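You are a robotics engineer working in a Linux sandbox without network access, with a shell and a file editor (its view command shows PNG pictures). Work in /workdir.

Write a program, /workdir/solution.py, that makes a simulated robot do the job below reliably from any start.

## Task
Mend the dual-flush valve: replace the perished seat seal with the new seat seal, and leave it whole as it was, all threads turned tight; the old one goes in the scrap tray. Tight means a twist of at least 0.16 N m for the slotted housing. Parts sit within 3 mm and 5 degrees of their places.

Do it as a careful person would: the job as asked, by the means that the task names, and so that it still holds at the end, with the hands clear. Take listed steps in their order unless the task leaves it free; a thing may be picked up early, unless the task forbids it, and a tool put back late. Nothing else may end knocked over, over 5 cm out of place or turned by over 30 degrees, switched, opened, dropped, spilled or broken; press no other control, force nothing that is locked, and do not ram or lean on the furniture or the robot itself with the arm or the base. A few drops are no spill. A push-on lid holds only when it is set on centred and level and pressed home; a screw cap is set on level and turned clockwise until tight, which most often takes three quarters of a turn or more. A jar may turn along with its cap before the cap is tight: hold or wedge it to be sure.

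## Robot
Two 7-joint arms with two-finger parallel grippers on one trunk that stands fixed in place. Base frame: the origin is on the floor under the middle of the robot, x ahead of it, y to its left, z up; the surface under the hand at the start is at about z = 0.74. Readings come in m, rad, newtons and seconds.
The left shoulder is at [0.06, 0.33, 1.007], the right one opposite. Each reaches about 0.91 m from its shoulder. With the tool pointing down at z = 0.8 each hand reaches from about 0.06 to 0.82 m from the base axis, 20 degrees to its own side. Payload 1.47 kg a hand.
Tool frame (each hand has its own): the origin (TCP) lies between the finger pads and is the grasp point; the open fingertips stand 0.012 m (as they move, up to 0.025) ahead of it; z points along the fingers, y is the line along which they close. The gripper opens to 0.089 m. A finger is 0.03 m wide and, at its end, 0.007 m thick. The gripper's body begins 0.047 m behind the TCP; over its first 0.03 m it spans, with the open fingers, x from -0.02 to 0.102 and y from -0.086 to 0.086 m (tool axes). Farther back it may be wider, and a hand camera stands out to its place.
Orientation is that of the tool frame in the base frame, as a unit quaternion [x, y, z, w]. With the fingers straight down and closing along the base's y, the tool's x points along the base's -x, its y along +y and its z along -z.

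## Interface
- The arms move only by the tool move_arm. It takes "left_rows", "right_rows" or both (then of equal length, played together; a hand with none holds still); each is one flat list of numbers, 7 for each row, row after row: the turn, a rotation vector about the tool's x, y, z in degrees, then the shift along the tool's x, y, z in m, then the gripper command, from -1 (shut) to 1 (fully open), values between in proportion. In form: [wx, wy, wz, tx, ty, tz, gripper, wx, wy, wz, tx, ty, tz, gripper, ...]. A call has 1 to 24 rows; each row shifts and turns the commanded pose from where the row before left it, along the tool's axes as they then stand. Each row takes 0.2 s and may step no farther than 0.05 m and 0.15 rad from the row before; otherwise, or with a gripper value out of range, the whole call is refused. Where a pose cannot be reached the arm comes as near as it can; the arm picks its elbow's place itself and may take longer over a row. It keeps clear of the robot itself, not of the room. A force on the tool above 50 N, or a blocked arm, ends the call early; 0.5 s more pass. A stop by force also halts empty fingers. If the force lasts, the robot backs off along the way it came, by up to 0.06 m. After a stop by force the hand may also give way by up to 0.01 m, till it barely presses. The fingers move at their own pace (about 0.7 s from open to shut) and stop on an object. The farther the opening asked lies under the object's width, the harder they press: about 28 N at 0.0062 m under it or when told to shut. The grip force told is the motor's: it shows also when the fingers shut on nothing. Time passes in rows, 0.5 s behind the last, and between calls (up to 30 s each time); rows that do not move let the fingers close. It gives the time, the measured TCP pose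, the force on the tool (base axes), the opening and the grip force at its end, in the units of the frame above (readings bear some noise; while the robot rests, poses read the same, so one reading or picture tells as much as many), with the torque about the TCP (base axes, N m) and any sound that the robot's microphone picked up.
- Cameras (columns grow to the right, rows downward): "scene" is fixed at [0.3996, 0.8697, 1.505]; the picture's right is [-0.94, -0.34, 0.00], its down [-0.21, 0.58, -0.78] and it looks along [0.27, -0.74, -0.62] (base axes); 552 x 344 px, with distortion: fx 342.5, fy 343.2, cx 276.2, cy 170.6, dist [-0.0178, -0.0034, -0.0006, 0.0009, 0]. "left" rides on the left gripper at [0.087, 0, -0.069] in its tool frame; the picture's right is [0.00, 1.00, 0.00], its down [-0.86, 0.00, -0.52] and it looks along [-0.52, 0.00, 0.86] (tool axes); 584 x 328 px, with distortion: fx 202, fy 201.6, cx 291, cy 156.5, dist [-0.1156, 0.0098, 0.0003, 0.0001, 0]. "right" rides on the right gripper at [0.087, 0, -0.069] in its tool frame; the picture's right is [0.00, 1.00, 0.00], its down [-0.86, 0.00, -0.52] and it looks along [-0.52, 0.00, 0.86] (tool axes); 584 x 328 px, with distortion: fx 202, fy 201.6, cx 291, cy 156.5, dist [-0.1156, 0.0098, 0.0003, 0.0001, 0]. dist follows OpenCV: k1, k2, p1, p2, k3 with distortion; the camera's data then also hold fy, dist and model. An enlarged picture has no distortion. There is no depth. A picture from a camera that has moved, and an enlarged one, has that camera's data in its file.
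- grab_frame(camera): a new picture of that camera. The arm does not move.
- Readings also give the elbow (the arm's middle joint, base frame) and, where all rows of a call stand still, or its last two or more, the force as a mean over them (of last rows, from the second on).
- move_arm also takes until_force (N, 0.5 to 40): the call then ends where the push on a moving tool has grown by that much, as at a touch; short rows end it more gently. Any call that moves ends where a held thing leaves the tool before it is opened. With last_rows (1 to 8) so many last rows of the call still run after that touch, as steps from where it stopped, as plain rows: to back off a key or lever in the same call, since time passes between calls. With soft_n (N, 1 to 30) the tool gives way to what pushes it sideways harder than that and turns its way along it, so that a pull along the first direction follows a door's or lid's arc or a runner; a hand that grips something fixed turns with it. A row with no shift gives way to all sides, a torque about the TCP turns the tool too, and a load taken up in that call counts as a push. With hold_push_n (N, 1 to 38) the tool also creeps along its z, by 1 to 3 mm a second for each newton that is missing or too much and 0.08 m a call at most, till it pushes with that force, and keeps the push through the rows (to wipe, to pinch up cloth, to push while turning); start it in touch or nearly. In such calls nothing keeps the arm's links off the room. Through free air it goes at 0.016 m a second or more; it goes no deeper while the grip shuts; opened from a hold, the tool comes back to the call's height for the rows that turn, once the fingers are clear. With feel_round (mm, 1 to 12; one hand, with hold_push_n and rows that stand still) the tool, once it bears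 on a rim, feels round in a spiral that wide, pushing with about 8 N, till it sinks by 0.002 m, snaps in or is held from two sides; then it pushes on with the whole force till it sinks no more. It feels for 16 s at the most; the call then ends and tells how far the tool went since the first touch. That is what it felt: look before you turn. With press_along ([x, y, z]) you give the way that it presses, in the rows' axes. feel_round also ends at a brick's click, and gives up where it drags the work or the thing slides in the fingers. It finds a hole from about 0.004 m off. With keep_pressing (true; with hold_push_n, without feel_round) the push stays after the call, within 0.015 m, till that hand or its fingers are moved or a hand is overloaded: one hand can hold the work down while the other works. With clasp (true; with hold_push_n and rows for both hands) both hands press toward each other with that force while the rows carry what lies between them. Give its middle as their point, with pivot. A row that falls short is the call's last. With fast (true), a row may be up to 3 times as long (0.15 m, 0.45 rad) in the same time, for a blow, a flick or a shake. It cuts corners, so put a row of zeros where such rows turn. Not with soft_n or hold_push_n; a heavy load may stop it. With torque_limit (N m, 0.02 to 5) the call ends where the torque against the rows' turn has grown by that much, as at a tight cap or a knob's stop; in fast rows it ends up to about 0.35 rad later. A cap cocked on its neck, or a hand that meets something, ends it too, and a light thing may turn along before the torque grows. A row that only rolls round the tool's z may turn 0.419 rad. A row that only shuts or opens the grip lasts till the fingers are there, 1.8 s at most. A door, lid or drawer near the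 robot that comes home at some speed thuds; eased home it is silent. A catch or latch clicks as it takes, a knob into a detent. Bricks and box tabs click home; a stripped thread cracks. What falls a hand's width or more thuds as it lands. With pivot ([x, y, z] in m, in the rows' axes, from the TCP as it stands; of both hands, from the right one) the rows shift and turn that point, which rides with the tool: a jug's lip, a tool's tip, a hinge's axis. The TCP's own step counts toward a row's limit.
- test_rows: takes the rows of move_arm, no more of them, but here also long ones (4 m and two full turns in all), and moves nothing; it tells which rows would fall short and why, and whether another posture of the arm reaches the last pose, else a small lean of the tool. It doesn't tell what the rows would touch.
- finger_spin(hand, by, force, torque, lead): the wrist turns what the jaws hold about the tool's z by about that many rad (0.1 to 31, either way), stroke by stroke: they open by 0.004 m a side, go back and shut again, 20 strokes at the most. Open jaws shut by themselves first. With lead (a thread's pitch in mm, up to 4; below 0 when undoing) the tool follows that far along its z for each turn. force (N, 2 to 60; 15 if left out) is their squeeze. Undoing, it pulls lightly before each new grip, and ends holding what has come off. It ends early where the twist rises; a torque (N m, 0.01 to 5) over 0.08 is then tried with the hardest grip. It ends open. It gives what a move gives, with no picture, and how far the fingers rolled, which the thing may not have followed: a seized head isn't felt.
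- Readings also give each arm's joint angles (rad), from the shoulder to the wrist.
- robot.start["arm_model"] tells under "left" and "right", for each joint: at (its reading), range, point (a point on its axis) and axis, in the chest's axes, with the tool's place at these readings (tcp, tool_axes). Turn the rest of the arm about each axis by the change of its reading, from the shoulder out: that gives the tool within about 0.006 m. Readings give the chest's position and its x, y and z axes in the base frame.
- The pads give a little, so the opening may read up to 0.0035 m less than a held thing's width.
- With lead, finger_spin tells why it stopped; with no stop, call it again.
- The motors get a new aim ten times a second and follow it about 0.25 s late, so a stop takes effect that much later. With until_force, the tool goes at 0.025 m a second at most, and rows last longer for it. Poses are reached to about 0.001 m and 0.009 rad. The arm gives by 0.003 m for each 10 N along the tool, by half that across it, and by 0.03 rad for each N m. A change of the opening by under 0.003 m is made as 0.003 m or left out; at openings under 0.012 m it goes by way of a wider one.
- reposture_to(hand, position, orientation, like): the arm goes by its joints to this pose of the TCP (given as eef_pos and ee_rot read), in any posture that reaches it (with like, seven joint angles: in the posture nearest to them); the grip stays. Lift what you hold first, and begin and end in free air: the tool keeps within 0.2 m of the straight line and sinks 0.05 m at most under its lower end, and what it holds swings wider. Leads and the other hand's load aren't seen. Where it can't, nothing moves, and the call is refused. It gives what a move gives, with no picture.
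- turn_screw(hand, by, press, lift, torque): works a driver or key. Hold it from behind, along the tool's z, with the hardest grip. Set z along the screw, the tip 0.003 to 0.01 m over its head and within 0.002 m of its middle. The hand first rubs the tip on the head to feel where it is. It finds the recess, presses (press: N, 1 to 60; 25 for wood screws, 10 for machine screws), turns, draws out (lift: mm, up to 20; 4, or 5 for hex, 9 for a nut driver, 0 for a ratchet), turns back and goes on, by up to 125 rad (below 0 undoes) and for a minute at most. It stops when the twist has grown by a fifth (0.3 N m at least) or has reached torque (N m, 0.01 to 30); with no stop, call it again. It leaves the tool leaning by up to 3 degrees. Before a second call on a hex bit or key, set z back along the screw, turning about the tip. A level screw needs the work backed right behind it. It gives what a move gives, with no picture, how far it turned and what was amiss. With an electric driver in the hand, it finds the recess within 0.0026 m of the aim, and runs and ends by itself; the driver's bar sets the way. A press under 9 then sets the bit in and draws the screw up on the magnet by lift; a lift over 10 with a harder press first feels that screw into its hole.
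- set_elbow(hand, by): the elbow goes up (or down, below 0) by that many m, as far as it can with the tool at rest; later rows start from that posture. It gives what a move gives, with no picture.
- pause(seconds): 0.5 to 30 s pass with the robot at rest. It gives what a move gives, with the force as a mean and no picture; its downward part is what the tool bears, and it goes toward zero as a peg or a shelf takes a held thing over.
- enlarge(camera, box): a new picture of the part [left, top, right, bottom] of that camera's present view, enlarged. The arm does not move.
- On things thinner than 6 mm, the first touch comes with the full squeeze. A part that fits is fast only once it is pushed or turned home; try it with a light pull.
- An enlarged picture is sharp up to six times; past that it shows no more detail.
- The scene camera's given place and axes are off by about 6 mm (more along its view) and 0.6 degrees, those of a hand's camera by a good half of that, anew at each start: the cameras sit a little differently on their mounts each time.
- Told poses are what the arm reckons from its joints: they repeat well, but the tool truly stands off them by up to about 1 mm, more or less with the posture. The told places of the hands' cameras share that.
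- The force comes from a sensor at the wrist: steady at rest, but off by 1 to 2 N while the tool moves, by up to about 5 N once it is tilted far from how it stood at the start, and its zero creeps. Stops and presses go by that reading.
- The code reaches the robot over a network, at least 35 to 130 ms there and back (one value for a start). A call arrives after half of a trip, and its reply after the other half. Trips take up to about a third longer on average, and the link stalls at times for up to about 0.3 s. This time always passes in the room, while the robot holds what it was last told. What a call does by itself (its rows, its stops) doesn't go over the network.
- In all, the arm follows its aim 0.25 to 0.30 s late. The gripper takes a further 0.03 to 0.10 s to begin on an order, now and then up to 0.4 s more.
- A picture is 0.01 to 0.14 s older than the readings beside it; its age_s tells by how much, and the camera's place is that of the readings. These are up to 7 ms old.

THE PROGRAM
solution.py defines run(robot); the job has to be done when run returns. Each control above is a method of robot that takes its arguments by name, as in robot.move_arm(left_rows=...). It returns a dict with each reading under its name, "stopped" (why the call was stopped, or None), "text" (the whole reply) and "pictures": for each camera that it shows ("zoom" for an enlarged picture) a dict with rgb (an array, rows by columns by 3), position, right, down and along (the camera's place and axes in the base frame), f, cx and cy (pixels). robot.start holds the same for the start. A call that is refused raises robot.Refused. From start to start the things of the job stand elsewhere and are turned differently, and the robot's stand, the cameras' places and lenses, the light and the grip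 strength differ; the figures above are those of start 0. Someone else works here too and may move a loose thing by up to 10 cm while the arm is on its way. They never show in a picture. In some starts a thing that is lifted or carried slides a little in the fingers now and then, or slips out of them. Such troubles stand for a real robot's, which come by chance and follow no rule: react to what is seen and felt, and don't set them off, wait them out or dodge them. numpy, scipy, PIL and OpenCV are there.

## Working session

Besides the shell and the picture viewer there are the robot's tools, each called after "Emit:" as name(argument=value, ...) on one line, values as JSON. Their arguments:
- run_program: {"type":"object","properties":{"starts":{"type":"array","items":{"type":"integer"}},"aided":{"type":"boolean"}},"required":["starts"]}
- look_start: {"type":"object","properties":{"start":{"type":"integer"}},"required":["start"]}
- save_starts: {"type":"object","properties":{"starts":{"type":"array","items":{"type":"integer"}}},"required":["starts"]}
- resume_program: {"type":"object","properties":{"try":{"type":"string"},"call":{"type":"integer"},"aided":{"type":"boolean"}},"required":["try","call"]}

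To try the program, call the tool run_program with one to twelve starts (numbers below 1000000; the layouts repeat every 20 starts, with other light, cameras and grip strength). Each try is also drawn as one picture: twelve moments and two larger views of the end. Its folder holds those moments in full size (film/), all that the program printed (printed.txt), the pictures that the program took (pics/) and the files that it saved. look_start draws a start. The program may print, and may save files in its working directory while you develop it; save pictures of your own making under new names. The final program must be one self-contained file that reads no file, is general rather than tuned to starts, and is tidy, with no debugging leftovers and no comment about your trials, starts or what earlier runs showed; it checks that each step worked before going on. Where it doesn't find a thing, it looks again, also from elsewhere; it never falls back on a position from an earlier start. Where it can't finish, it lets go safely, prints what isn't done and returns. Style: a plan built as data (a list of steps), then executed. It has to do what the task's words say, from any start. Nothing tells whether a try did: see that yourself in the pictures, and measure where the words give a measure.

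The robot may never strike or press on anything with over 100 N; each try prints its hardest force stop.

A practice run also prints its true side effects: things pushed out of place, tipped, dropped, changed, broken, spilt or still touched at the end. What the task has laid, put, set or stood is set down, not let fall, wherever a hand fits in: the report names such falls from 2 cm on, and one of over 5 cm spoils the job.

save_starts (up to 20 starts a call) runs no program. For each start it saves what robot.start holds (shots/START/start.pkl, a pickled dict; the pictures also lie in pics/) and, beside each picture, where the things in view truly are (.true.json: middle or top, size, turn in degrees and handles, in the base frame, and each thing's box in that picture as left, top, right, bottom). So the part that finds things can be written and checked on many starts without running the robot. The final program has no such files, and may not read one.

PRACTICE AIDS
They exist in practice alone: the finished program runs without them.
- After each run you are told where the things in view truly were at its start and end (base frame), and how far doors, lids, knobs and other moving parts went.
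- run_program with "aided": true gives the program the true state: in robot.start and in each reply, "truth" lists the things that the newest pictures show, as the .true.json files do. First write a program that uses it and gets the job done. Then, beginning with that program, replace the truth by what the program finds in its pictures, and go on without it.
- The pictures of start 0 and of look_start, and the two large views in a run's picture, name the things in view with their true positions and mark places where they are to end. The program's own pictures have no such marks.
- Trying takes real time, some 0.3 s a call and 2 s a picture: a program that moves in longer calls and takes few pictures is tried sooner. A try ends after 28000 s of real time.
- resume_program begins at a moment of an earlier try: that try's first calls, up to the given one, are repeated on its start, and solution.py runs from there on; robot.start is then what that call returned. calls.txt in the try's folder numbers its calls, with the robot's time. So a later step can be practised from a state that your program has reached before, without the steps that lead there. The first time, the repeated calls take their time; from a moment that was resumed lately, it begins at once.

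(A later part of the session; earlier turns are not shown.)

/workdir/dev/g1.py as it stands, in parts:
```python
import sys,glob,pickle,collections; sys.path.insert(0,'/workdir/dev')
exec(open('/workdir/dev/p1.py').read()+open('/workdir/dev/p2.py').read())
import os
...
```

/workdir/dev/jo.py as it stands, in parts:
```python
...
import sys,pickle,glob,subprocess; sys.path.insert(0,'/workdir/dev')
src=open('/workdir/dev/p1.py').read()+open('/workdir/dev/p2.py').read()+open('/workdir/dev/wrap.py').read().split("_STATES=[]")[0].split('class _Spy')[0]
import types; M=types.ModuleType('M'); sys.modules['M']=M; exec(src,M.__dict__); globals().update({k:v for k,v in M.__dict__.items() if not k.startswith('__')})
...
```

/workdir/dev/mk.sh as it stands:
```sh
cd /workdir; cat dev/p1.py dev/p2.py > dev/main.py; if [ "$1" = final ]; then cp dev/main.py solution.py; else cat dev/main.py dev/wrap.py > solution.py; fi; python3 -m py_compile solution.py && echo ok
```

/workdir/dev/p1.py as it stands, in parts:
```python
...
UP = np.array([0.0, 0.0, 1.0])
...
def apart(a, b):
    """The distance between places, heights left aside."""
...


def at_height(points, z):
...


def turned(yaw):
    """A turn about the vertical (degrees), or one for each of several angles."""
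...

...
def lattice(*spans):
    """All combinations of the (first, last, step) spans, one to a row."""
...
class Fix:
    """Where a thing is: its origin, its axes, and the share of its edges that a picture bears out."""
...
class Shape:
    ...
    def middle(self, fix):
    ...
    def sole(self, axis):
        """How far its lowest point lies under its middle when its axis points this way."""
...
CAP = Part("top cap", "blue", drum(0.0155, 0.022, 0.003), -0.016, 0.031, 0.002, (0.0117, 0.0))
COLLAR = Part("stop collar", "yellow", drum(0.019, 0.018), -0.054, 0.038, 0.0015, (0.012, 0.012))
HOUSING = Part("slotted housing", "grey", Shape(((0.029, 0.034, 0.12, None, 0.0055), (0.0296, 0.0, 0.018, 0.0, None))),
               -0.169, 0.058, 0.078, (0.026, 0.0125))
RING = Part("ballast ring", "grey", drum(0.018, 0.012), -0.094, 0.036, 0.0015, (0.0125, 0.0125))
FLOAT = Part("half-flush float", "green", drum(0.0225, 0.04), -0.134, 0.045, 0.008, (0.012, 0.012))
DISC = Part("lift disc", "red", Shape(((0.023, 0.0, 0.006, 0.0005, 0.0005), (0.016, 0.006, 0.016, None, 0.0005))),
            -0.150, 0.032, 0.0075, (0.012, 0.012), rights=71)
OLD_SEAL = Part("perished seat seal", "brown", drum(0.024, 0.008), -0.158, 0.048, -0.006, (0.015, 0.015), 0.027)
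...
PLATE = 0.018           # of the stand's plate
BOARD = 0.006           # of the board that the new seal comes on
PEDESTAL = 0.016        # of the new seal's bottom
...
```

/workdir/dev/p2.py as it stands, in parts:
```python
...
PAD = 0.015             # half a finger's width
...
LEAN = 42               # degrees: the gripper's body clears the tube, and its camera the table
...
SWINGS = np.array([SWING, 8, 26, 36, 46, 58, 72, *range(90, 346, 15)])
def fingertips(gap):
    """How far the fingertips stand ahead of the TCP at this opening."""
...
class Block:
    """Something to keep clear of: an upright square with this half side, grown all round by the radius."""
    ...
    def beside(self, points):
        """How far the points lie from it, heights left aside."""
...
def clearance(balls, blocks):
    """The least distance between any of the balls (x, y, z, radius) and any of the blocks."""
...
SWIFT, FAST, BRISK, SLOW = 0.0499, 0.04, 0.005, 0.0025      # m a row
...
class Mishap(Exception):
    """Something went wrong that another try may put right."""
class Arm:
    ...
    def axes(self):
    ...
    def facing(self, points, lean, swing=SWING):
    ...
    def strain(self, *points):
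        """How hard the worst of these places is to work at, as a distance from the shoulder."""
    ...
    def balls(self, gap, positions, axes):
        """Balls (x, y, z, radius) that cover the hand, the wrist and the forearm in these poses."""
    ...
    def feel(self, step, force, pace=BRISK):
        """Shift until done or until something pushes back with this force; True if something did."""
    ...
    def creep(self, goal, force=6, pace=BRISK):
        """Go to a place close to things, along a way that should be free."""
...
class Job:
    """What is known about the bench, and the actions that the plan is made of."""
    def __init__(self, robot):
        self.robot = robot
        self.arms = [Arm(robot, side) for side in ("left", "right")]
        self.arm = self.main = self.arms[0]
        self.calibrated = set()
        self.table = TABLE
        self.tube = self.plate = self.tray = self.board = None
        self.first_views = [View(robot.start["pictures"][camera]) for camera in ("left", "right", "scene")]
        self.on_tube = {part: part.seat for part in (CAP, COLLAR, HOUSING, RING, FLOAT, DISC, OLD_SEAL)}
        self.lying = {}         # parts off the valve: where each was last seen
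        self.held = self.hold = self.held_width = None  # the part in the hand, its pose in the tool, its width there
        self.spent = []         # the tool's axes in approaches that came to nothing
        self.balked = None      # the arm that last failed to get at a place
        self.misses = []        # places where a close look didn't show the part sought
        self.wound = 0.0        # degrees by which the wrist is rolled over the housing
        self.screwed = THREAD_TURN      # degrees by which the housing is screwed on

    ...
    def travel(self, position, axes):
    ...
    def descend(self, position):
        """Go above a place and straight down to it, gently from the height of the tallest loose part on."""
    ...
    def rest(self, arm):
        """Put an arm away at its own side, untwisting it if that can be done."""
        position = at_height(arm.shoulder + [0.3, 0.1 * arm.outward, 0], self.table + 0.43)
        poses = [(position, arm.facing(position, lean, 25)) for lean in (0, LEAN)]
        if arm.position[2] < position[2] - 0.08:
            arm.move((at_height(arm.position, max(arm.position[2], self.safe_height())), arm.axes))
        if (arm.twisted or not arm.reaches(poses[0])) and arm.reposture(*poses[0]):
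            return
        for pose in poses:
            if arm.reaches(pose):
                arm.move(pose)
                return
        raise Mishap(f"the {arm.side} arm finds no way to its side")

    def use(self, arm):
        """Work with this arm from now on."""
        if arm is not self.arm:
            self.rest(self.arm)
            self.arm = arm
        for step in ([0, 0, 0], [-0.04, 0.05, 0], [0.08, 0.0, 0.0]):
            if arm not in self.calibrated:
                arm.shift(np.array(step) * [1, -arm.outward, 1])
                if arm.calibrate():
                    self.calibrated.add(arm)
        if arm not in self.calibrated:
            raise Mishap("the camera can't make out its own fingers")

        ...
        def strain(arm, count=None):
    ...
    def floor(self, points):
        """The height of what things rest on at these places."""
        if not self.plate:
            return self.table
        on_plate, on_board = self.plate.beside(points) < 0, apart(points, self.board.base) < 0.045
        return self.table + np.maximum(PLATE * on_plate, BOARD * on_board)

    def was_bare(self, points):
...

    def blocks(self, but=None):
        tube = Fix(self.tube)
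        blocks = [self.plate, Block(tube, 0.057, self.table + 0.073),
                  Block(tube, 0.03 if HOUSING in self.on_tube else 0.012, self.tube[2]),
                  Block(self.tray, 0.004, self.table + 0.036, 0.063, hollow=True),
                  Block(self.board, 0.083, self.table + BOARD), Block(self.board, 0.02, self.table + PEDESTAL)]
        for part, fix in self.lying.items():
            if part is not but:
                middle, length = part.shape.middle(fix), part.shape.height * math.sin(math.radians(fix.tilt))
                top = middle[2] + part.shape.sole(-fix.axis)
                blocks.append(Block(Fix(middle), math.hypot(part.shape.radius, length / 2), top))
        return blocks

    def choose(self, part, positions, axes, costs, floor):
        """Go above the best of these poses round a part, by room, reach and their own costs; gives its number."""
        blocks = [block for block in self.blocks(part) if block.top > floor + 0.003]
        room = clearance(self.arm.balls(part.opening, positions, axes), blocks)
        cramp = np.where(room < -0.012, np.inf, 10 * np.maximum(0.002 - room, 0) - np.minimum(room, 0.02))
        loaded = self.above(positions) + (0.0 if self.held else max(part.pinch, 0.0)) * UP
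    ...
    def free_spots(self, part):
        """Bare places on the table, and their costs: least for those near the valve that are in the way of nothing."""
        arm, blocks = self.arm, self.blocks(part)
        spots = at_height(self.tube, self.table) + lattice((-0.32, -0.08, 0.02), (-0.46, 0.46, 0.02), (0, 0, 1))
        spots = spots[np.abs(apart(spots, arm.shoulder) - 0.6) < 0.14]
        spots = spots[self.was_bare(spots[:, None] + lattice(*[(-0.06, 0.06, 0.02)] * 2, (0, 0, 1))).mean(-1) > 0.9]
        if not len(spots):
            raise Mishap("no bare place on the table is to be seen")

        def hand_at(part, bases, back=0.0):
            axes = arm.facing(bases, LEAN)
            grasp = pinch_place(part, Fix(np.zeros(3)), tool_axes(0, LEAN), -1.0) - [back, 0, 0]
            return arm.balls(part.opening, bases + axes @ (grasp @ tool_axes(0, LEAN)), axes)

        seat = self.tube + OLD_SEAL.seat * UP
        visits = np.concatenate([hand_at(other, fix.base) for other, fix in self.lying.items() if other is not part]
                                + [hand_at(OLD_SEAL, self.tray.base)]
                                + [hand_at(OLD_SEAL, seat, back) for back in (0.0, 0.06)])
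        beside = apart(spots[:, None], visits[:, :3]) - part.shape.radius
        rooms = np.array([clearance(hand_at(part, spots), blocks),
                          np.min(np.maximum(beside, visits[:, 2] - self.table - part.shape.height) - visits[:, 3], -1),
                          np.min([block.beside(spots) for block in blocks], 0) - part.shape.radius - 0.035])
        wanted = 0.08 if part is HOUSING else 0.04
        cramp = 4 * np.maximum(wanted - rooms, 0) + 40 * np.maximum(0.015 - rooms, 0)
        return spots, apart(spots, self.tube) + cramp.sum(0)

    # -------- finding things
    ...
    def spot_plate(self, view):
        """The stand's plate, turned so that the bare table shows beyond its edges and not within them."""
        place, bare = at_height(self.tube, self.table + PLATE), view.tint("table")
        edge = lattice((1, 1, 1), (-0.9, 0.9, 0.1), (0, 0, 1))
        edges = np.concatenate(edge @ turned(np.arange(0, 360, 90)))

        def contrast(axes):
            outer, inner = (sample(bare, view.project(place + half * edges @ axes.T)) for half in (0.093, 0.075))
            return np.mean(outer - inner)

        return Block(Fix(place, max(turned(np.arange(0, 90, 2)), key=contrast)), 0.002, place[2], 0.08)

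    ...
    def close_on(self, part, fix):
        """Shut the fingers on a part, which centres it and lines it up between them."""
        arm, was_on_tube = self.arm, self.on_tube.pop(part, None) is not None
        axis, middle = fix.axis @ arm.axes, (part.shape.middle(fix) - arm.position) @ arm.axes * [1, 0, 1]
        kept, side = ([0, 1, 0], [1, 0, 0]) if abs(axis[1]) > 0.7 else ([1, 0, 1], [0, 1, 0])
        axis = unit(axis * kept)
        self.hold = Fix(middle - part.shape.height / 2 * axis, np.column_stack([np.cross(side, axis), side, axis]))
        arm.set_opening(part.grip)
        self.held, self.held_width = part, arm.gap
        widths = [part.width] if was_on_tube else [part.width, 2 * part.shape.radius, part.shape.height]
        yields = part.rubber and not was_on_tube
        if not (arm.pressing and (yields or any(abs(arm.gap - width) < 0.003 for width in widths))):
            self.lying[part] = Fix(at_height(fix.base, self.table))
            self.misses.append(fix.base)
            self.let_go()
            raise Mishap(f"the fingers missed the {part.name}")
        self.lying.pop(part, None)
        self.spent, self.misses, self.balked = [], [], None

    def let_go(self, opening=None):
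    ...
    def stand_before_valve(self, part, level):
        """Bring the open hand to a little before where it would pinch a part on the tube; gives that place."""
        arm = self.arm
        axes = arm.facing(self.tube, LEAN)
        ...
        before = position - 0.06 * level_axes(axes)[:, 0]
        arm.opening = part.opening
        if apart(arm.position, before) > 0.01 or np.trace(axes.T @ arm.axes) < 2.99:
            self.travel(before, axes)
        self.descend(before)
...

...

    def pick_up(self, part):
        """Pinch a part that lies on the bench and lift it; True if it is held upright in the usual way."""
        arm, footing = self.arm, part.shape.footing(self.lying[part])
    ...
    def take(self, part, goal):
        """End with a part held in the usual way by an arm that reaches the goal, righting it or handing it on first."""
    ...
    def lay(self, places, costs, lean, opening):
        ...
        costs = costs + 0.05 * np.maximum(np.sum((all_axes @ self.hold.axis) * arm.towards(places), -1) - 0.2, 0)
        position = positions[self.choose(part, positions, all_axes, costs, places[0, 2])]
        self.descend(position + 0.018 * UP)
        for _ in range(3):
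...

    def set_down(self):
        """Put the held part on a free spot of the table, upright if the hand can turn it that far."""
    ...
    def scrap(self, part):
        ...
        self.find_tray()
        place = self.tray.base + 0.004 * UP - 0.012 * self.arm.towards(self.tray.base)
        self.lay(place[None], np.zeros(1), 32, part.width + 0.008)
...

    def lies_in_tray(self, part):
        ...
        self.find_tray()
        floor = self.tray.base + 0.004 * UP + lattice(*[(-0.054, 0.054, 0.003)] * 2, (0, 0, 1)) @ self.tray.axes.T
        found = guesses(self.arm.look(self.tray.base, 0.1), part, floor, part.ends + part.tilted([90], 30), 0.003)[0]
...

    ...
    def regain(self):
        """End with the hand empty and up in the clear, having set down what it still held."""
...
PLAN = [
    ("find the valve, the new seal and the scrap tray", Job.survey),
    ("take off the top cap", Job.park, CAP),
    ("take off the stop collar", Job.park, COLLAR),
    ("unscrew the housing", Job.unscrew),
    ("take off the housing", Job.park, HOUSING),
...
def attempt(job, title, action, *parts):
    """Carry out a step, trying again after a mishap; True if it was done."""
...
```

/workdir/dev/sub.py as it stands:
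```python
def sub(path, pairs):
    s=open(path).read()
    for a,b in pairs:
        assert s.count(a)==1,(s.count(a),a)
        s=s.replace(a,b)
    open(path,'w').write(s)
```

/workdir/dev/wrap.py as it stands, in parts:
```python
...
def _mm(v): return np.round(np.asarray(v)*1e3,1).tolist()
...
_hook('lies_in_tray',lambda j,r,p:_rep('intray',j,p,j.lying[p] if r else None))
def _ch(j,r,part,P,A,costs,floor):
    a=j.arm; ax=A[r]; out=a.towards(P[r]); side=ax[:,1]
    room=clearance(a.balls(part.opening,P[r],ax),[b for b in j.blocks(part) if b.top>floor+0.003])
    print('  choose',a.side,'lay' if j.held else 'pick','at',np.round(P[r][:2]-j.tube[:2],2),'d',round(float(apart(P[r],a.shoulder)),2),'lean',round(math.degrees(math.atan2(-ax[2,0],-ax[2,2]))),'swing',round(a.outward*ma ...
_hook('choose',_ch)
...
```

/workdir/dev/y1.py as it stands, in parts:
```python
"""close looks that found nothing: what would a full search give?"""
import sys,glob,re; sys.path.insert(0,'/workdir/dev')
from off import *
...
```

View /workdir/m.png

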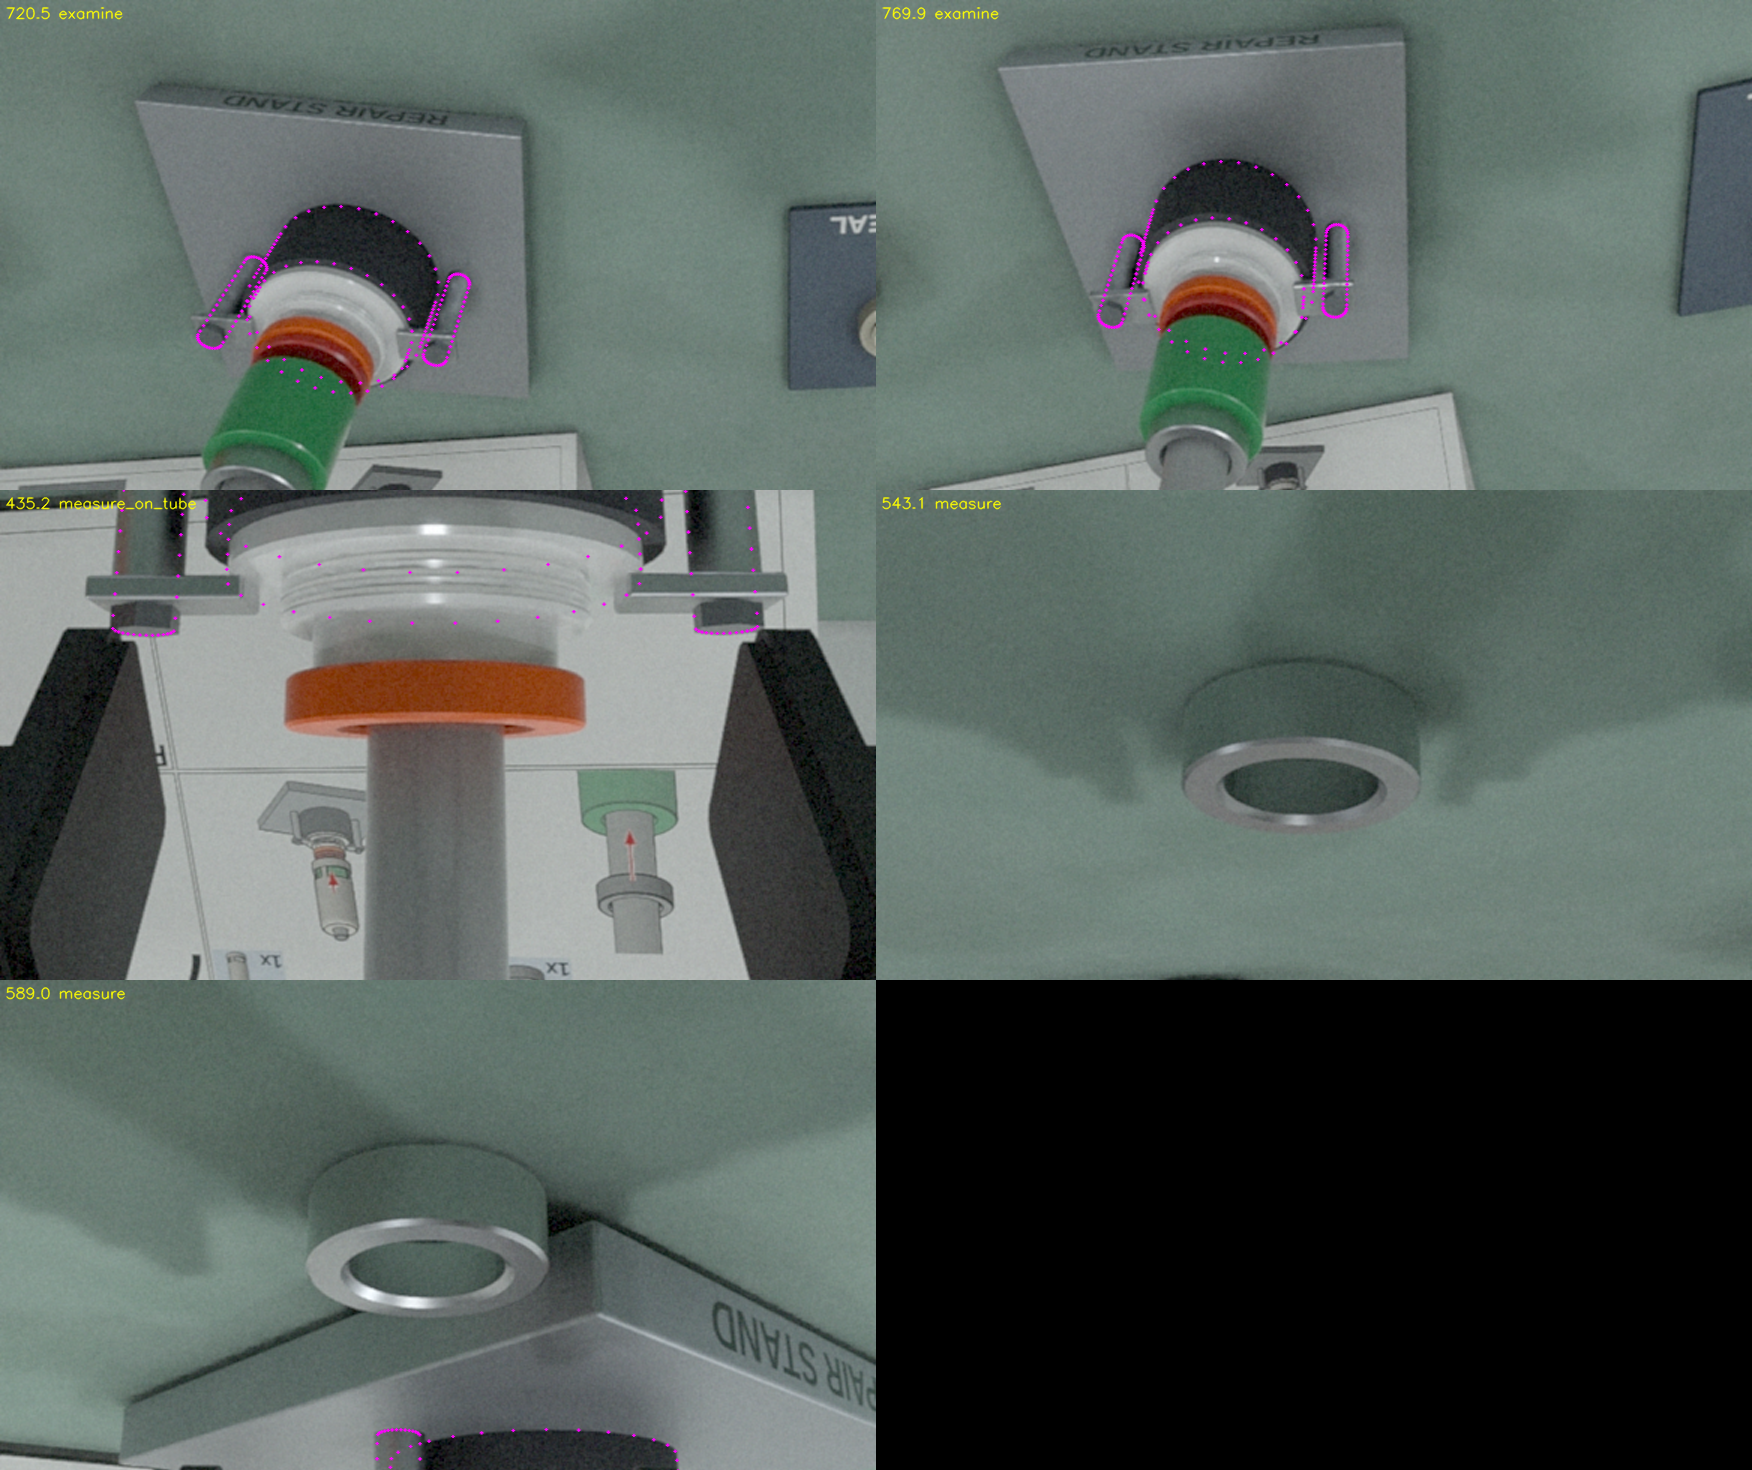

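```bash
cd /workdir; cat > /tmp/e.py <<'E'
import sys; sys.path.insert(0,'/workdir/dev')
from sub import sub
sub('/workdir/dev/p1.py',[
("BOARD = 0.006 ","TRAY_FLOOR = 0.004\nBOARD = 0.006 "),
])
sub('/workdir/dev/p2.py',[
('''        self.misses = []        # places where a close look didn't show the part sought
''','''        self.misses = []        # places where a close look didn't show the part sought
        self.coaxed = 0         # how often that part has been drawn out of a tight place
'''),
('''        position = at_height(arm.shoulder + [0.3, 0.1 * arm.outward, 0], self.table + 0.43)
''','''        ahead, aside = (0.14, 0.29) if self.balked else (0.3, 0.1)
        position = at_height(arm.shoulder + [ahead, aside * arm.outward, 0], self.table + 0.43)
'''),
('''        if arm is not self.arm:
            self.rest(self.arm)
            self.arm = arm
''','''        if arm is not self.arm or self.balked:      # the other arm may have been in the way
            self.rest(self.arms[arm is self.arms[0]])
            self.arm = arm
'''),
('''        on_plate, on_board = self.plate.beside(points) < 0, apart(points, self.board.base) < 0.045
        return self.table + np.maximum(PLATE * on_plate, BOARD * on_board)
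''','''        return self.table + np.max([PLATE * (self.plate.beside(points) < 0),
                                    TRAY_FLOOR * (Block(self.tray, 0.0, 0.0, 0.06).beside(points) < 0),
                                    BOARD * (apart(points, self.board.base) < 0.045)], 0)
'''),
('''    def blocks(self, but=None):
        tube = Fix(self.tube)
        blocks = [self.plate, Block(tube, 0.057, self.table + 0.073),
                  Block(tube, 0.03 if HOUSING in self.on_tube else 0.012, self.tube[2]),
                  Block(self.tray, 0.004, self.table + 0.036, 0.063, hollow=True),
                  Block(self.board, 0.083, self.table + BOARD), Block(self.board, 0.02, self.table + PEDESTAL)]
''','''    def blocks(self, but, floor=0.0):
        """What stands higher than a floor: the valve with its stand and clamps, the tray, the board, other parts."""
        tube, stand = Fix(self.tube), self.plate.place.axes
        blocks = [self.plate, Block(tube, 0.039, self.table + 0.066), Block(tube, 0.012, self.tube[2]),
                  *(Block(Fix(self.tube + y * stand[:, 1], stand), 0.0, self.table + 0.073, 0.008) for y in CLAMPS),
                  *(Block(tube, part.shape.radius, self.tube[2] + part.seat + part.shape.height) for part in self.on_tube),
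                  Block(self.tray, 0.004, self.table + 0.036, 0.063, hollow=True),
                  Block(self.board, 0.083, self.table + BOARD), Block(self.board, 0.02, self.table + PEDESTAL)]
'''),
('''        return blocks

    def choose(self, part, positions, axes, costs, floor):
        """Go above the best of these poses round a part, by room, reach and their own costs; gives its number."""
        blocks = [block for block in self.blocks(part) if block.top > floor + 0.003]
        room = clearance(self.arm.balls(part.opening, positions, axes), blocks)
''','''        return [block for block in blocks if block.top > floor + 0.003]

    def room(self, part, positions, axes, floor):
        """The room that the hand has round a part in each of these poses, both open and shut on it."""
        blocks = self.blocks(part, floor)
        return np.min([clearance(self.arm.balls(gap, positions, axes), blocks) for gap in (part.opening, part.width)], 0)

    def choose(self, part, positions, axes, costs, room):
        """Go above the best of these poses round a part, by room, reach and their own costs; gives its number."""
'''),
('''        return spots, apart(spots, self.tube) + cramp.sum(0)
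''','''        takers = self.arms if part is OLD_SEAL else [self.main]
        stretch = sum(np.maximum(np.abs(apart(spots, taker.shoulder) - 0.6) - 0.14, 0) for taker in takers)
        return spots, apart(spots, self.tube) + cramp.sum(0) + 20 * stretch
'''),
("max(turned(np.arange(0, 90, 2)), key=contrast)","max(turned(np.arange(-44, 46, 2)), key=contrast)"),
("any(abs(arm.gap - width) < 0.003 for width in widths)","any(-0.003 < arm.gap - width < 0.0012 for width in widths)"),
("self.spent, self.misses, self.balked = [], [], None","self.spent, self.misses, self.balked, self.coaxed = [], [], None, 0"),
('''    def pick_up(self, part):
''','''    def coax(self, part):
        """Draw a part a little way out of a tight place, with a corner of the shut fingers on it or in its bore."""
        arm, fix = self.arm, self.lying[part]
        footing = part.shape.footing(fix)
        top = part.shape.middle(fix) + part.shape.sole(-fix.axis) * UP
        blocks, ways = self.blocks(part, footing[2]), 0.02 * turned(np.arange(0, 360, 15))[:, 0]
        way = ways[np.argmax(np.min([block.beside(top + ways) for block in blocks], 0))]
        all_axes = np.concatenate([arm.facing(top, lean, SWINGS) for lean in (LEAN, 30)])
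        positions = top - all_axes @ [PAD, 0, fingertips(0.0)]
        room = np.min([clearance(arm.balls(0.0, positions + step, all_axes), blocks) for step in (0, way)], 0)
        self.coaxed += 1
        arm.opening = 0.0
        self.descend(positions[self.choose(part, positions, all_axes, np.zeros(len(room)), room)] + 0.012 * UP)
        arm.feel((footing[2] - top[2] - 0.01) * UP, 2.5, SLOW)
        arm.feel(way, 10, SLOW)
        arm.creep(arm.position + 0.03 * UP)
        self.lying[part] = Fix(fix.base + way, fix.axes)

    def pick_up(self, part):
'''),
('''        arm.opening = part.opening
        best = self.choose(part, positions, np.array(all_axes), np.array(costs), footing[2])
''','''        room = self.room(part, positions, np.array(all_axes), footing[2])
        if room.max() < -0.001 and self.coaxed < 3:
            self.coax(part)
            raise Mishap(f"the {part.name} was hemmed in")
        arm.opening = part.opening
        best = self.choose(part, positions, np.array(all_axes), np.array(costs), room)
'''),
('''        position = positions[self.choose(part, positions, all_axes, costs, places[0, 2])]
''','''        room = self.room(part, positions, all_axes, places[0, 2])
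        position = positions[self.choose(part, positions, all_axes, costs, room)]
'''),
("place = self.tray.base + 0.004 * UP - 0.012","place = self.tray.base + TRAY_FLOOR * UP - 0.012"),
("floor = self.tray.base + 0.004 * UP + lattice(*[(-0.054, 0.054, 0.003)] * 2, (0, 0, 1)) @ self.tray.axes.T",
 "floor = self.tray.base + TRAY_FLOOR * UP + lattice(*[(-0.054, 0.054, 0.003)] * 2, (0, 0, 1)) @ self.tray.axes.T"),
])
sub('/workdir/dev/p1.py',[("TRAY_FLOOR = 0.004\n","CLAMPS = (-0.048, 0.048)        # to either side of the tube\nTRAY_FLOOR = 0.004\n")])
sub('/workdir/dev/wrap.py',[
("def _ch(j,r,part,P,A,costs,floor):","def _ch(j,r,part,P,A,costs,rooms):"),
("    room=clearance(a.balls(part.opening,P[r],ax),[b for b in j.blocks(part) if b.top>floor+0.003])\n","    room=rooms[r]\n"),
("'room',_mm(room),","'room',_mm(room),'of',_mm(rooms.max()),"),
])
E
python3 /tmp/e.py; sh dev/mk.sh; cat dev/z1.py; ls runs | grep -E "^04[5-9]" | tr '\n' ' '
```

```text
ok

# ---- drop the new seal on its pedestal again and again (on purpose)
_RNG=np.random.default_rng()
def _take(job): job.take(NEW_SEAL,job.tube)
def _run(robot):
    job=Job(robot); _S['job']=job
    for k in range(20):
        t0=_S['t']; ok=attempt(job,f'trial {k}',_take); robot.grab_frame(camera='scene'); b=_T['new seal board']
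        print('RESULT',k,ok,round(_S['t']-t0),'board',b['centre'],b['yaw'],b['tilt'],'gap',job.arm.gap,'tilt',job.held and round(job.held_fix().tilt))
        if not ok: break
        a=math.radians(b['yaw'])
        if k==0: off=(job.board.base-b['centre'])[:2]@[[math.cos(a),-math.sin(a)],[math.sin(a),math.cos(a)]]
        ped=np.append(np.array(b['centre'][:2])+np.array([[math.cos(a),-math.sin(a)],[math.sin(a),math.cos(a)]])@off,job.table)
        r=_RNG.choice([0.002,0.004,0.007,0.011,0.016]); th=_RNG.uniform(0,6.28)
        goal=ped+[r*math.cos(th),r*math.sin(th),_RNG.choice([0.035,0.06,0.1])]
        axes=job.arm.facing(ped,LEAN); p=goal-axes@job.hold.base
        try:
            job.travel(p,axes); job.arm.move((p,axes)); job.give_up_hold(); job.regain()
        except Mishap as m: print('Trouble (test)',m); job.regain()
045_start12 045_start13 045_start15 045_start16 045_start17 045_start18 045_start92 045_start93 045_start95 045_start96 045_start97 045_start99 046_start100 046_start11 046_start13 046_start18 046_start31 046_start33 046_start38 046_start53 046_start67 046_start7 046_start73 046_start97 047_start107 047_start108 047_start109 047_start110 047_start111 047_start112 047_start113 047_start114 047_start115 047_start116 047_start117 047_start118 048_start107 048_start110 048_start111 048_start112 048_start113 049_start112 
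```

```bash
cd /workdir; cat > dev/z2.py <<'E'

# ---- let parts fall into tight places (on purpose)
_RNG=np.random.default_rng()
def _take(job,part): job.take(part,job.tube)
def _down(job):
    if job.held: job.set_down()
def _run(robot):
    job=Job(robot); _S['job']=job
    for step in PLAN[:10]:
        if not attempt(job,*step): return
    parts=[CAP,COLLAR,RING,FLOAT,DISC,CAP,COLLAR,RING]
    def fit_state():
        robot.grab_frame(camera='scene'); return np.array([*_T['scrap tray']['centre'][:2],*_T['repair stand']['centre'][:2],*_T['new seal board']['centre'][:2]])
    for k in range(_N):
        if not parts: break
        part=parts[_RNG.integers(len(parts))]
        if not attempt(job,f'fetch {k}',_take,part): break
        kind=_RNG.choice(_KINDS); r=part.shape.radius
        if kind=='tray' and job.arm.strain(job.tray.base)>0.76: kind='drum'
        if kind=='tray':
            s=_RNG.choice([-1,1],2); loc=s*(0.058-r)*[1,_RNG.choice([1,_RNG.uniform(0,1)])]
            goal=job.tray.base+job.tray.axes@[*_RNG.permutation(loc),0.045]
        else:
            th=_RNG.uniform(-2.0,2.0); d=0.042+r+_RNG.uniform(0,0.004)+0.016*(abs(abs(th)-1.57)<0.45)
            goal=at_height(job.tube,job.table)+[-d*math.cos(th),d*math.sin(th),0.075 if abs(th)>0.6 else 0.05]
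        lean=_RNG.choice([LEAN,LEAN,0,-10]) if kind=='tray' else _RNG.choice([LEAN,LEAN,15])
        axes=job.arm.facing(goal,lean); p=goal-axes@job.hold.base+(0.01 if lean!=LEAN else 0)*UP
        before=fit_state()
        try:
            job.travel(p,axes); job.arm.feel(p-job.arm.position,3,0.02); job.lying[part]=Fix(at_height(goal,job.table)); job.let_go(part.width+0.006); job.regain()
        except Mishap as m:
            print('Trouble (test)',m); job.regain()
        mid=fit_state(); t=dict(_T[part.name]); t0=_S['t']
        ok=attempt(job,f'trial {k} {kind} {part.name}',_take,part)
        after=fit_state()
        print('RESULT',k,kind,part.name,'lay',np.round(np.array(t['centre'])-(job.tray.base if kind=='tray' else at_height(job.tube,job.table)),3),t['tilt'],ok,round(_S['t']-t0),'moved',_mm(after-mid))
        if not ok: parts=[q for q in parts if q is not part]
        attempt(job,f'down {k}',_down)
E
cat > dev/mkz.sh <<'E'
cd /workdir; cat dev/p1.py dev/p2.py dev/wrap.py > solution.py; echo "$2" >> solution.py; cat dev/$1 >> solution.py; python3 -m py_compile solution.py && echo ok
E
sh dev/mkz.sh z2.py "_N=9; _KINDS=['tray','drum']"
```

```text
ok
```

Emit:
run_program(starts=[130,131,132,133,134,135], aided=true)

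```text
start 130: the program ran to its end; ended at 3263 s after 2441 calls; force stops 0; side effects: none; picture: runs/053_start130/film.png
truly, at the start (base frame, m): new seat seal middle [0.651, 0.123, 0.76], turned -93.0 degrees; stop collar middle [0.66, -0.19, 0.934], turned -90.0 degrees; slotted housing middle [0.66, -0.19, 0.865], turned -90.0 degrees; top cap middle [0.66, -0.19, 0.974], turned -90.0 degrees; scrap top [0.672, -0.462, 0.744], turned -83.0 degrees
truly, at the end (base frame, m): new seat seal middle [0.651, 0.123, 0.76], turned -93.0 degrees; lift disc middle [0.709, -0.467, 0.756], turned -103.0 degrees; half-flush float middle [0.422, 0.091, 0.76], turned -53.0 degrees; ballast ring middle [0.636, -0.434, 0.75], turned -130.0 degrees; stop collar middle [0.52, -0.35, 0.749], turned 65.0 degrees; slotted housing middle [0.461, -0.57, 0.8], turned -119.0 degrees; top cap middle [0.484, -0.129, 0.751], turned -112.0 degrees; perished seat seal middle [0.665, -0.469, 0.748], turned -105.0 degrees; scrap top [0.67, -0.467, 0.744], turned -80.0 degrees; scrap tray middle [0.67, -0.467, 0.757], turned -80.0 degrees; repair stand middle [0.66, -0.19, 0.859], turned -90.0 degrees
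Trouble while trying to trial 6 tray stop collar: the stop collar was hemmed in
Trouble while trying to trial 6 tray stop collar: the stop collar was hemmed in
Trouble while trying to trial 6 tray stop collar: the stop collar was hemmed in
Trouble while trying to trial 6 tray stop collar: the stop collar isn't where it seemed to be
Trouble while trying to trial 6 tray stop collar: the stop collar is nowhere to be seen
Trouble while trying to trial 6 tray stop collar: the stop collar is nowhere to be seen
Trouble while trying to trial 7 tray stop collar: the stop collar was hemmed in
Trouble while trying to trial 7 tray stop collar: the stop collar was hemmed in

start 131: the program ran to its end; ended at 2573 s after 1906 calls; force stops 0; side effects: dv weight is still touched; picture: runs/053_start131/film.png
truly, at the start (base frame, m): new seat seal middle [0.625, 0.311, 0.76], turned -71.0 degrees; stop collar middle [0.61, 0.06, 0.934], turned -90.0 degrees; slotted housing middle [0.61, 0.06, 0.865], turned -90.0 degrees; top cap middle [0.61, 0.06, 0.974], turned -90.0 degrees; scrap top [0.628, -0.193, 0.744], turned -88.0 degrees
truly, at the end (base frame, m): 
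Trouble while trying to trial 2 drum ballast ring: the ballast ring isn't where it seemed to be
Trouble while trying to trial 2 drum ballast ring: something is in the hand's way
Trouble while trying to trial 2 drum ballast ring: the ballast ring was hemmed in
Trouble while trying to trial 2 drum ballast ring: the ballast ring isn't where it seemed to be
Trouble while trying to trial 2 drum ballast ring: the ballast ring isn't where it seemed to be
Trouble while trying to trial 2 drum ballast ring: the ballast ring isn't where it seemed to be
Trouble while trying to trial 2 drum ballast ring: the ballast ring was hemmed in
Trouble while trying to trial 5 drum top cap: a pose was out of reach

start 132: the program ran to its end; ended at 2526 s after 1846 calls; force stops 0; side effects: none; picture: runs/053_start132/film.png
truly, at the start (base frame, m): new seat seal middle [0.623, 0.573, 0.76], turned -108.0 degrees; stop collar middle [0.61, 0.26, 0.934], turned -90.0 degrees; slotted housing middle [0.61, 0.26, 0.865], turned -90.0 degrees; top cap middle [0.61, 0.26, 0.974], turned -90.0 degrees; perished seat seal middle [0.61, 0.26, 0.825], turned -90.0 degrees; scrap top [0.673, 0.004, 0.744], turned -80.0 degrees
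truly, at the end (base frame, m): new seat seal middle [0.623, 0.573, 0.76], turned -108.0 degrees; lift disc middle [0.602, 0.162, 0.758], turned -100.0 degrees; half-flush float middle [0.531, -0.159, 0.76], turned -131.0 degrees; ballast ring middle [0.372, -0.038, 0.746], turned -105.0 degrees; stop collar middle [0.451, 0.06, 0.749], turned -142.0 degrees; slotted housing middle [0.414, 0.66, 0.8], turned -25.0 degrees; top cap middle [0.641, 0.032, 0.755], turned -116.0 degrees; perished seat seal middle [0.671, 0.007, 0.748], turned -121.0 degrees; scrap top [0.676, 0.003, 0.744], turned -81.0 degrees; scrap tray middle [0.676, 0.003, 0.757], turned -81.0 degrees; repair stand middle [0.61, 0.26, 0.859], turned -90.0 degrees
Trouble while trying to trial 6 drum lift disc: the lift disc isn't where it seemed to be
Trouble while trying to trial 6 drum lift disc: the lift disc isn't where it seemed to be
Trouble while trying to trial 6 drum lift disc: the lift disc isn't where it seemed to be
Trouble while trying to trial 6 drum lift disc: the lift disc isn't where it seemed to be
Trouble while trying to trial 6 drum lift disc: the lift disc isn't where it seemed to be
Trouble while trying to trial 6 drum lift disc: the lift disc is nowhere to be seen
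Trouble while trying to trial 6 drum lift disc: the lift disc isn't where it seemed to be
Trouble while trying to trial 6 drum lift disc: the lift disc isn't where it seemed to be

start 133: the program ran to its end; ended at 2571 s after 1895 calls; force stops 0; side effects: none; picture: runs/053_start133/film.png
truly, at the start (base frame, m): new seat seal middle [0.723, 0.447, 0.76], turned -121.0 degrees; stop collar middle [0.71, 0.16, 0.934], turned -90.0 degrees; slotted housing middle [0.71, 0.16, 0.865], turned -90.0 degrees; top cap middle [0.71, 0.16, 0.974], turned -90.0 degrees; scrap top [0.702, -0.156, 0.744], turned -112.0 degrees
truly, at the end (base frame, m): new seat seal middle [0.723, 0.447, 0.76], turned -121.0 degrees; lift disc middle [0.531, 0.419, 0.748], turned 85.0 degrees; half-flush float middle [0.531, 0.04, 0.76], turned -138.0 degrees; ballast ring middle [0.678, 0.21, 0.764], turned -122.0 degrees; stop collar middle [0.732, 0.059, 0.759], turned -180.0 degrees; slotted housing middle [0.489, 0.54, 0.8], turned -35.0 degrees; top cap middle [0.534, 0.159, 0.751], turned -119.0 degrees; perished seat seal middle [0.697, -0.158, 0.748], turned -103.0 degrees; scrap top [0.704, -0.156, 0.744], turned -112.0 degrees; repair stand middle [0.71, 0.16, 0.859], turned -90.0 degrees; scrap tray middle [0.704, -0.156, 0.757], turned -112.0 degrees
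Trouble while trying to trial 2 drum ballast ring: the ballast ring isn't where it seemed to be
Trouble while trying to trial 2 drum ballast ring: the ballast ring was hemmed in
Trouble while trying to trial 2 drum ballast ring: the ballast ring was hemmed in
Trouble while trying to trial 2 drum ballast ring: the ballast ring isn't where it seemed to be
Trouble while trying to trial 2 drum ballast ring: the ballast ring isn't where it seemed to be
Trouble while trying to trial 2 drum ballast ring: the ballast ring isn't where it seemed to be
Trouble while trying to fetch 3: the top cap isn't where it seemed to be
Trouble while trying to fetch 3: the top cap has left the fingers

start 134: the program ran to its end; ended at 4504 s after 3659 calls; force stops 0; side effects: none; picture: runs/053_start134/film.png
truly, at the start (base frame, m): new seat seal middle [0.597, 0.278, 0.76], turned -55.0 degrees; stop collar middle [0.61, -0.04, 0.934], turned -90.0 degrees; slotted housing middle [0.61, -0.04, 0.865], turned -90.0 degrees; top cap middle [0.61, -0.04, 0.974], turned -90.0 degrees; scrap top [0.653, -0.28, 0.744], turned -89.0 degrees
truly, at the end (base frame, m): new seat seal middle [0.597, 0.278, 0.76], turned -55.0 degrees; lift disc middle [0.608, -0.222, 0.762], turned 114.0 degrees; half-flush float middle [0.673, -0.281, 0.773], turned -114.0 degrees; ballast ring middle [0.452, 0.1, 0.746], turned -55.0 degrees; stop collar middle [0.639, -0.237, 0.753], turned -104.0 degrees; slotted housing middle [0.509, -0.477, 0.8], turned -117.0 degrees; top cap middle [0.672, -0.24, 0.755], turned -102.0 degrees; perished seat seal middle [0.642, -0.281, 0.748], turned -127.0 degrees; scrap top [0.645, -0.265, 0.744], turned -93.0 degrees; repair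 stand middle [0.61, -0.04, 0.859], turned -90.0 degrees; dual-flush valve leaflet middle [0.848, 0.016, 0.873], turned -86.0 degrees; scrap tray middle [0.645, -0.265, 0.757], turned -93.0 degrees; new seal board middle [0.589, 0.272, 0.75], turned -55.0 degrees
Trouble while trying to trial 8 tray top cap: the top cap isn't where it seemed to be
Trouble while trying to trial 8 tray top cap: the top cap isn't where it seemed to be
Trouble while trying to trial 8 tray top cap: the top cap isn't where it seemed to be
Trouble while trying to trial 8 tray top cap: the top cap isn't where it seemed to be
Trouble while trying to trial 8 tray top cap: the top cap isn't where it seemed to be
Trouble while trying to trial 8 tray top cap: the top cap isn't where it seemed to be
Trouble while trying to trial 8 tray top cap: the top cap is nowhere to be seen
Trouble while trying to trial 8 tray top cap: the top cap isn't where it seemed to be

start 135: the program ran to its end; ended at 4146 s after 3247 calls; force stops 0; side effects: none; picture: runs/053_start135/film.png
truly, at the start (base frame, m): new seat seal middle [0.664, 0.16, 0.76], turned -109.0 degrees; stop collar middle [0.66, -0.09, 0.934], turned -90.0 degrees; slotted housing middle [0.66, -0.09, 0.865], turned -90.0 degrees; top cap middle [0.66, -0.09, 0.974], turned -90.0 degrees; scrap top [0.686, -0.385, 0.744], turned -80.0 degrees
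truly, at the end (base frame, m): new seat seal middle [0.664, 0.16, 0.76], turned -109.0 degrees; lift disc middle [0.658, -0.352, 0.752], turned 114.0 degrees; half-flush float middle [0.671, -0.428, 0.768], turned -110.0 degrees; ballast ring middle [0.729, -0.399, 0.75], turned -86.0 degrees; stop collar middle [0.519, -0.25, 0.749], turned -88.0 degrees; slotted housing middle [0.442, 0.249, 0.8], turned -41.0 degrees; top cap middle [0.483, -0.089, 0.751], turned -122.0 degrees; perished seat seal middle [0.689, -0.389, 0.748], turned -116.0 degrees; scrap top [0.7, -0.383, 0.744], turned -76.0 degrees; repair stand middle [0.66, -0.09, 0.859], turned -90.0 degrees; scrap tray middle [0.7, -0.383, 0.757], turned -76.0 degrees; new seal board middle [0.655, 0.163, 0.75], turned -109.0 degrees
Trouble while trying to trial 6 tray lift disc: the lift disc was hemmed in
Trouble while trying to trial 6 tray lift disc: the lift disc is nowhere to be seen
Trouble while trying to trial 6 tray lift disc: the lift disc is nowhere to be seen
Trouble while trying to trial 6 tray lift disc: the lift disc is nowhere to be seen
Trouble while trying to trial 6 tray lift disc: the lift disc is nowhere to be seen
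Trouble while trying to trial 6 tray lift disc: the lift disc is nowhere to be seen
Trouble while trying to trial 6 tray lift disc: the lift disc is nowhere to be seen
Trouble while trying to trial 6 tray lift disc: the lift disc is nowhere to be seen
```

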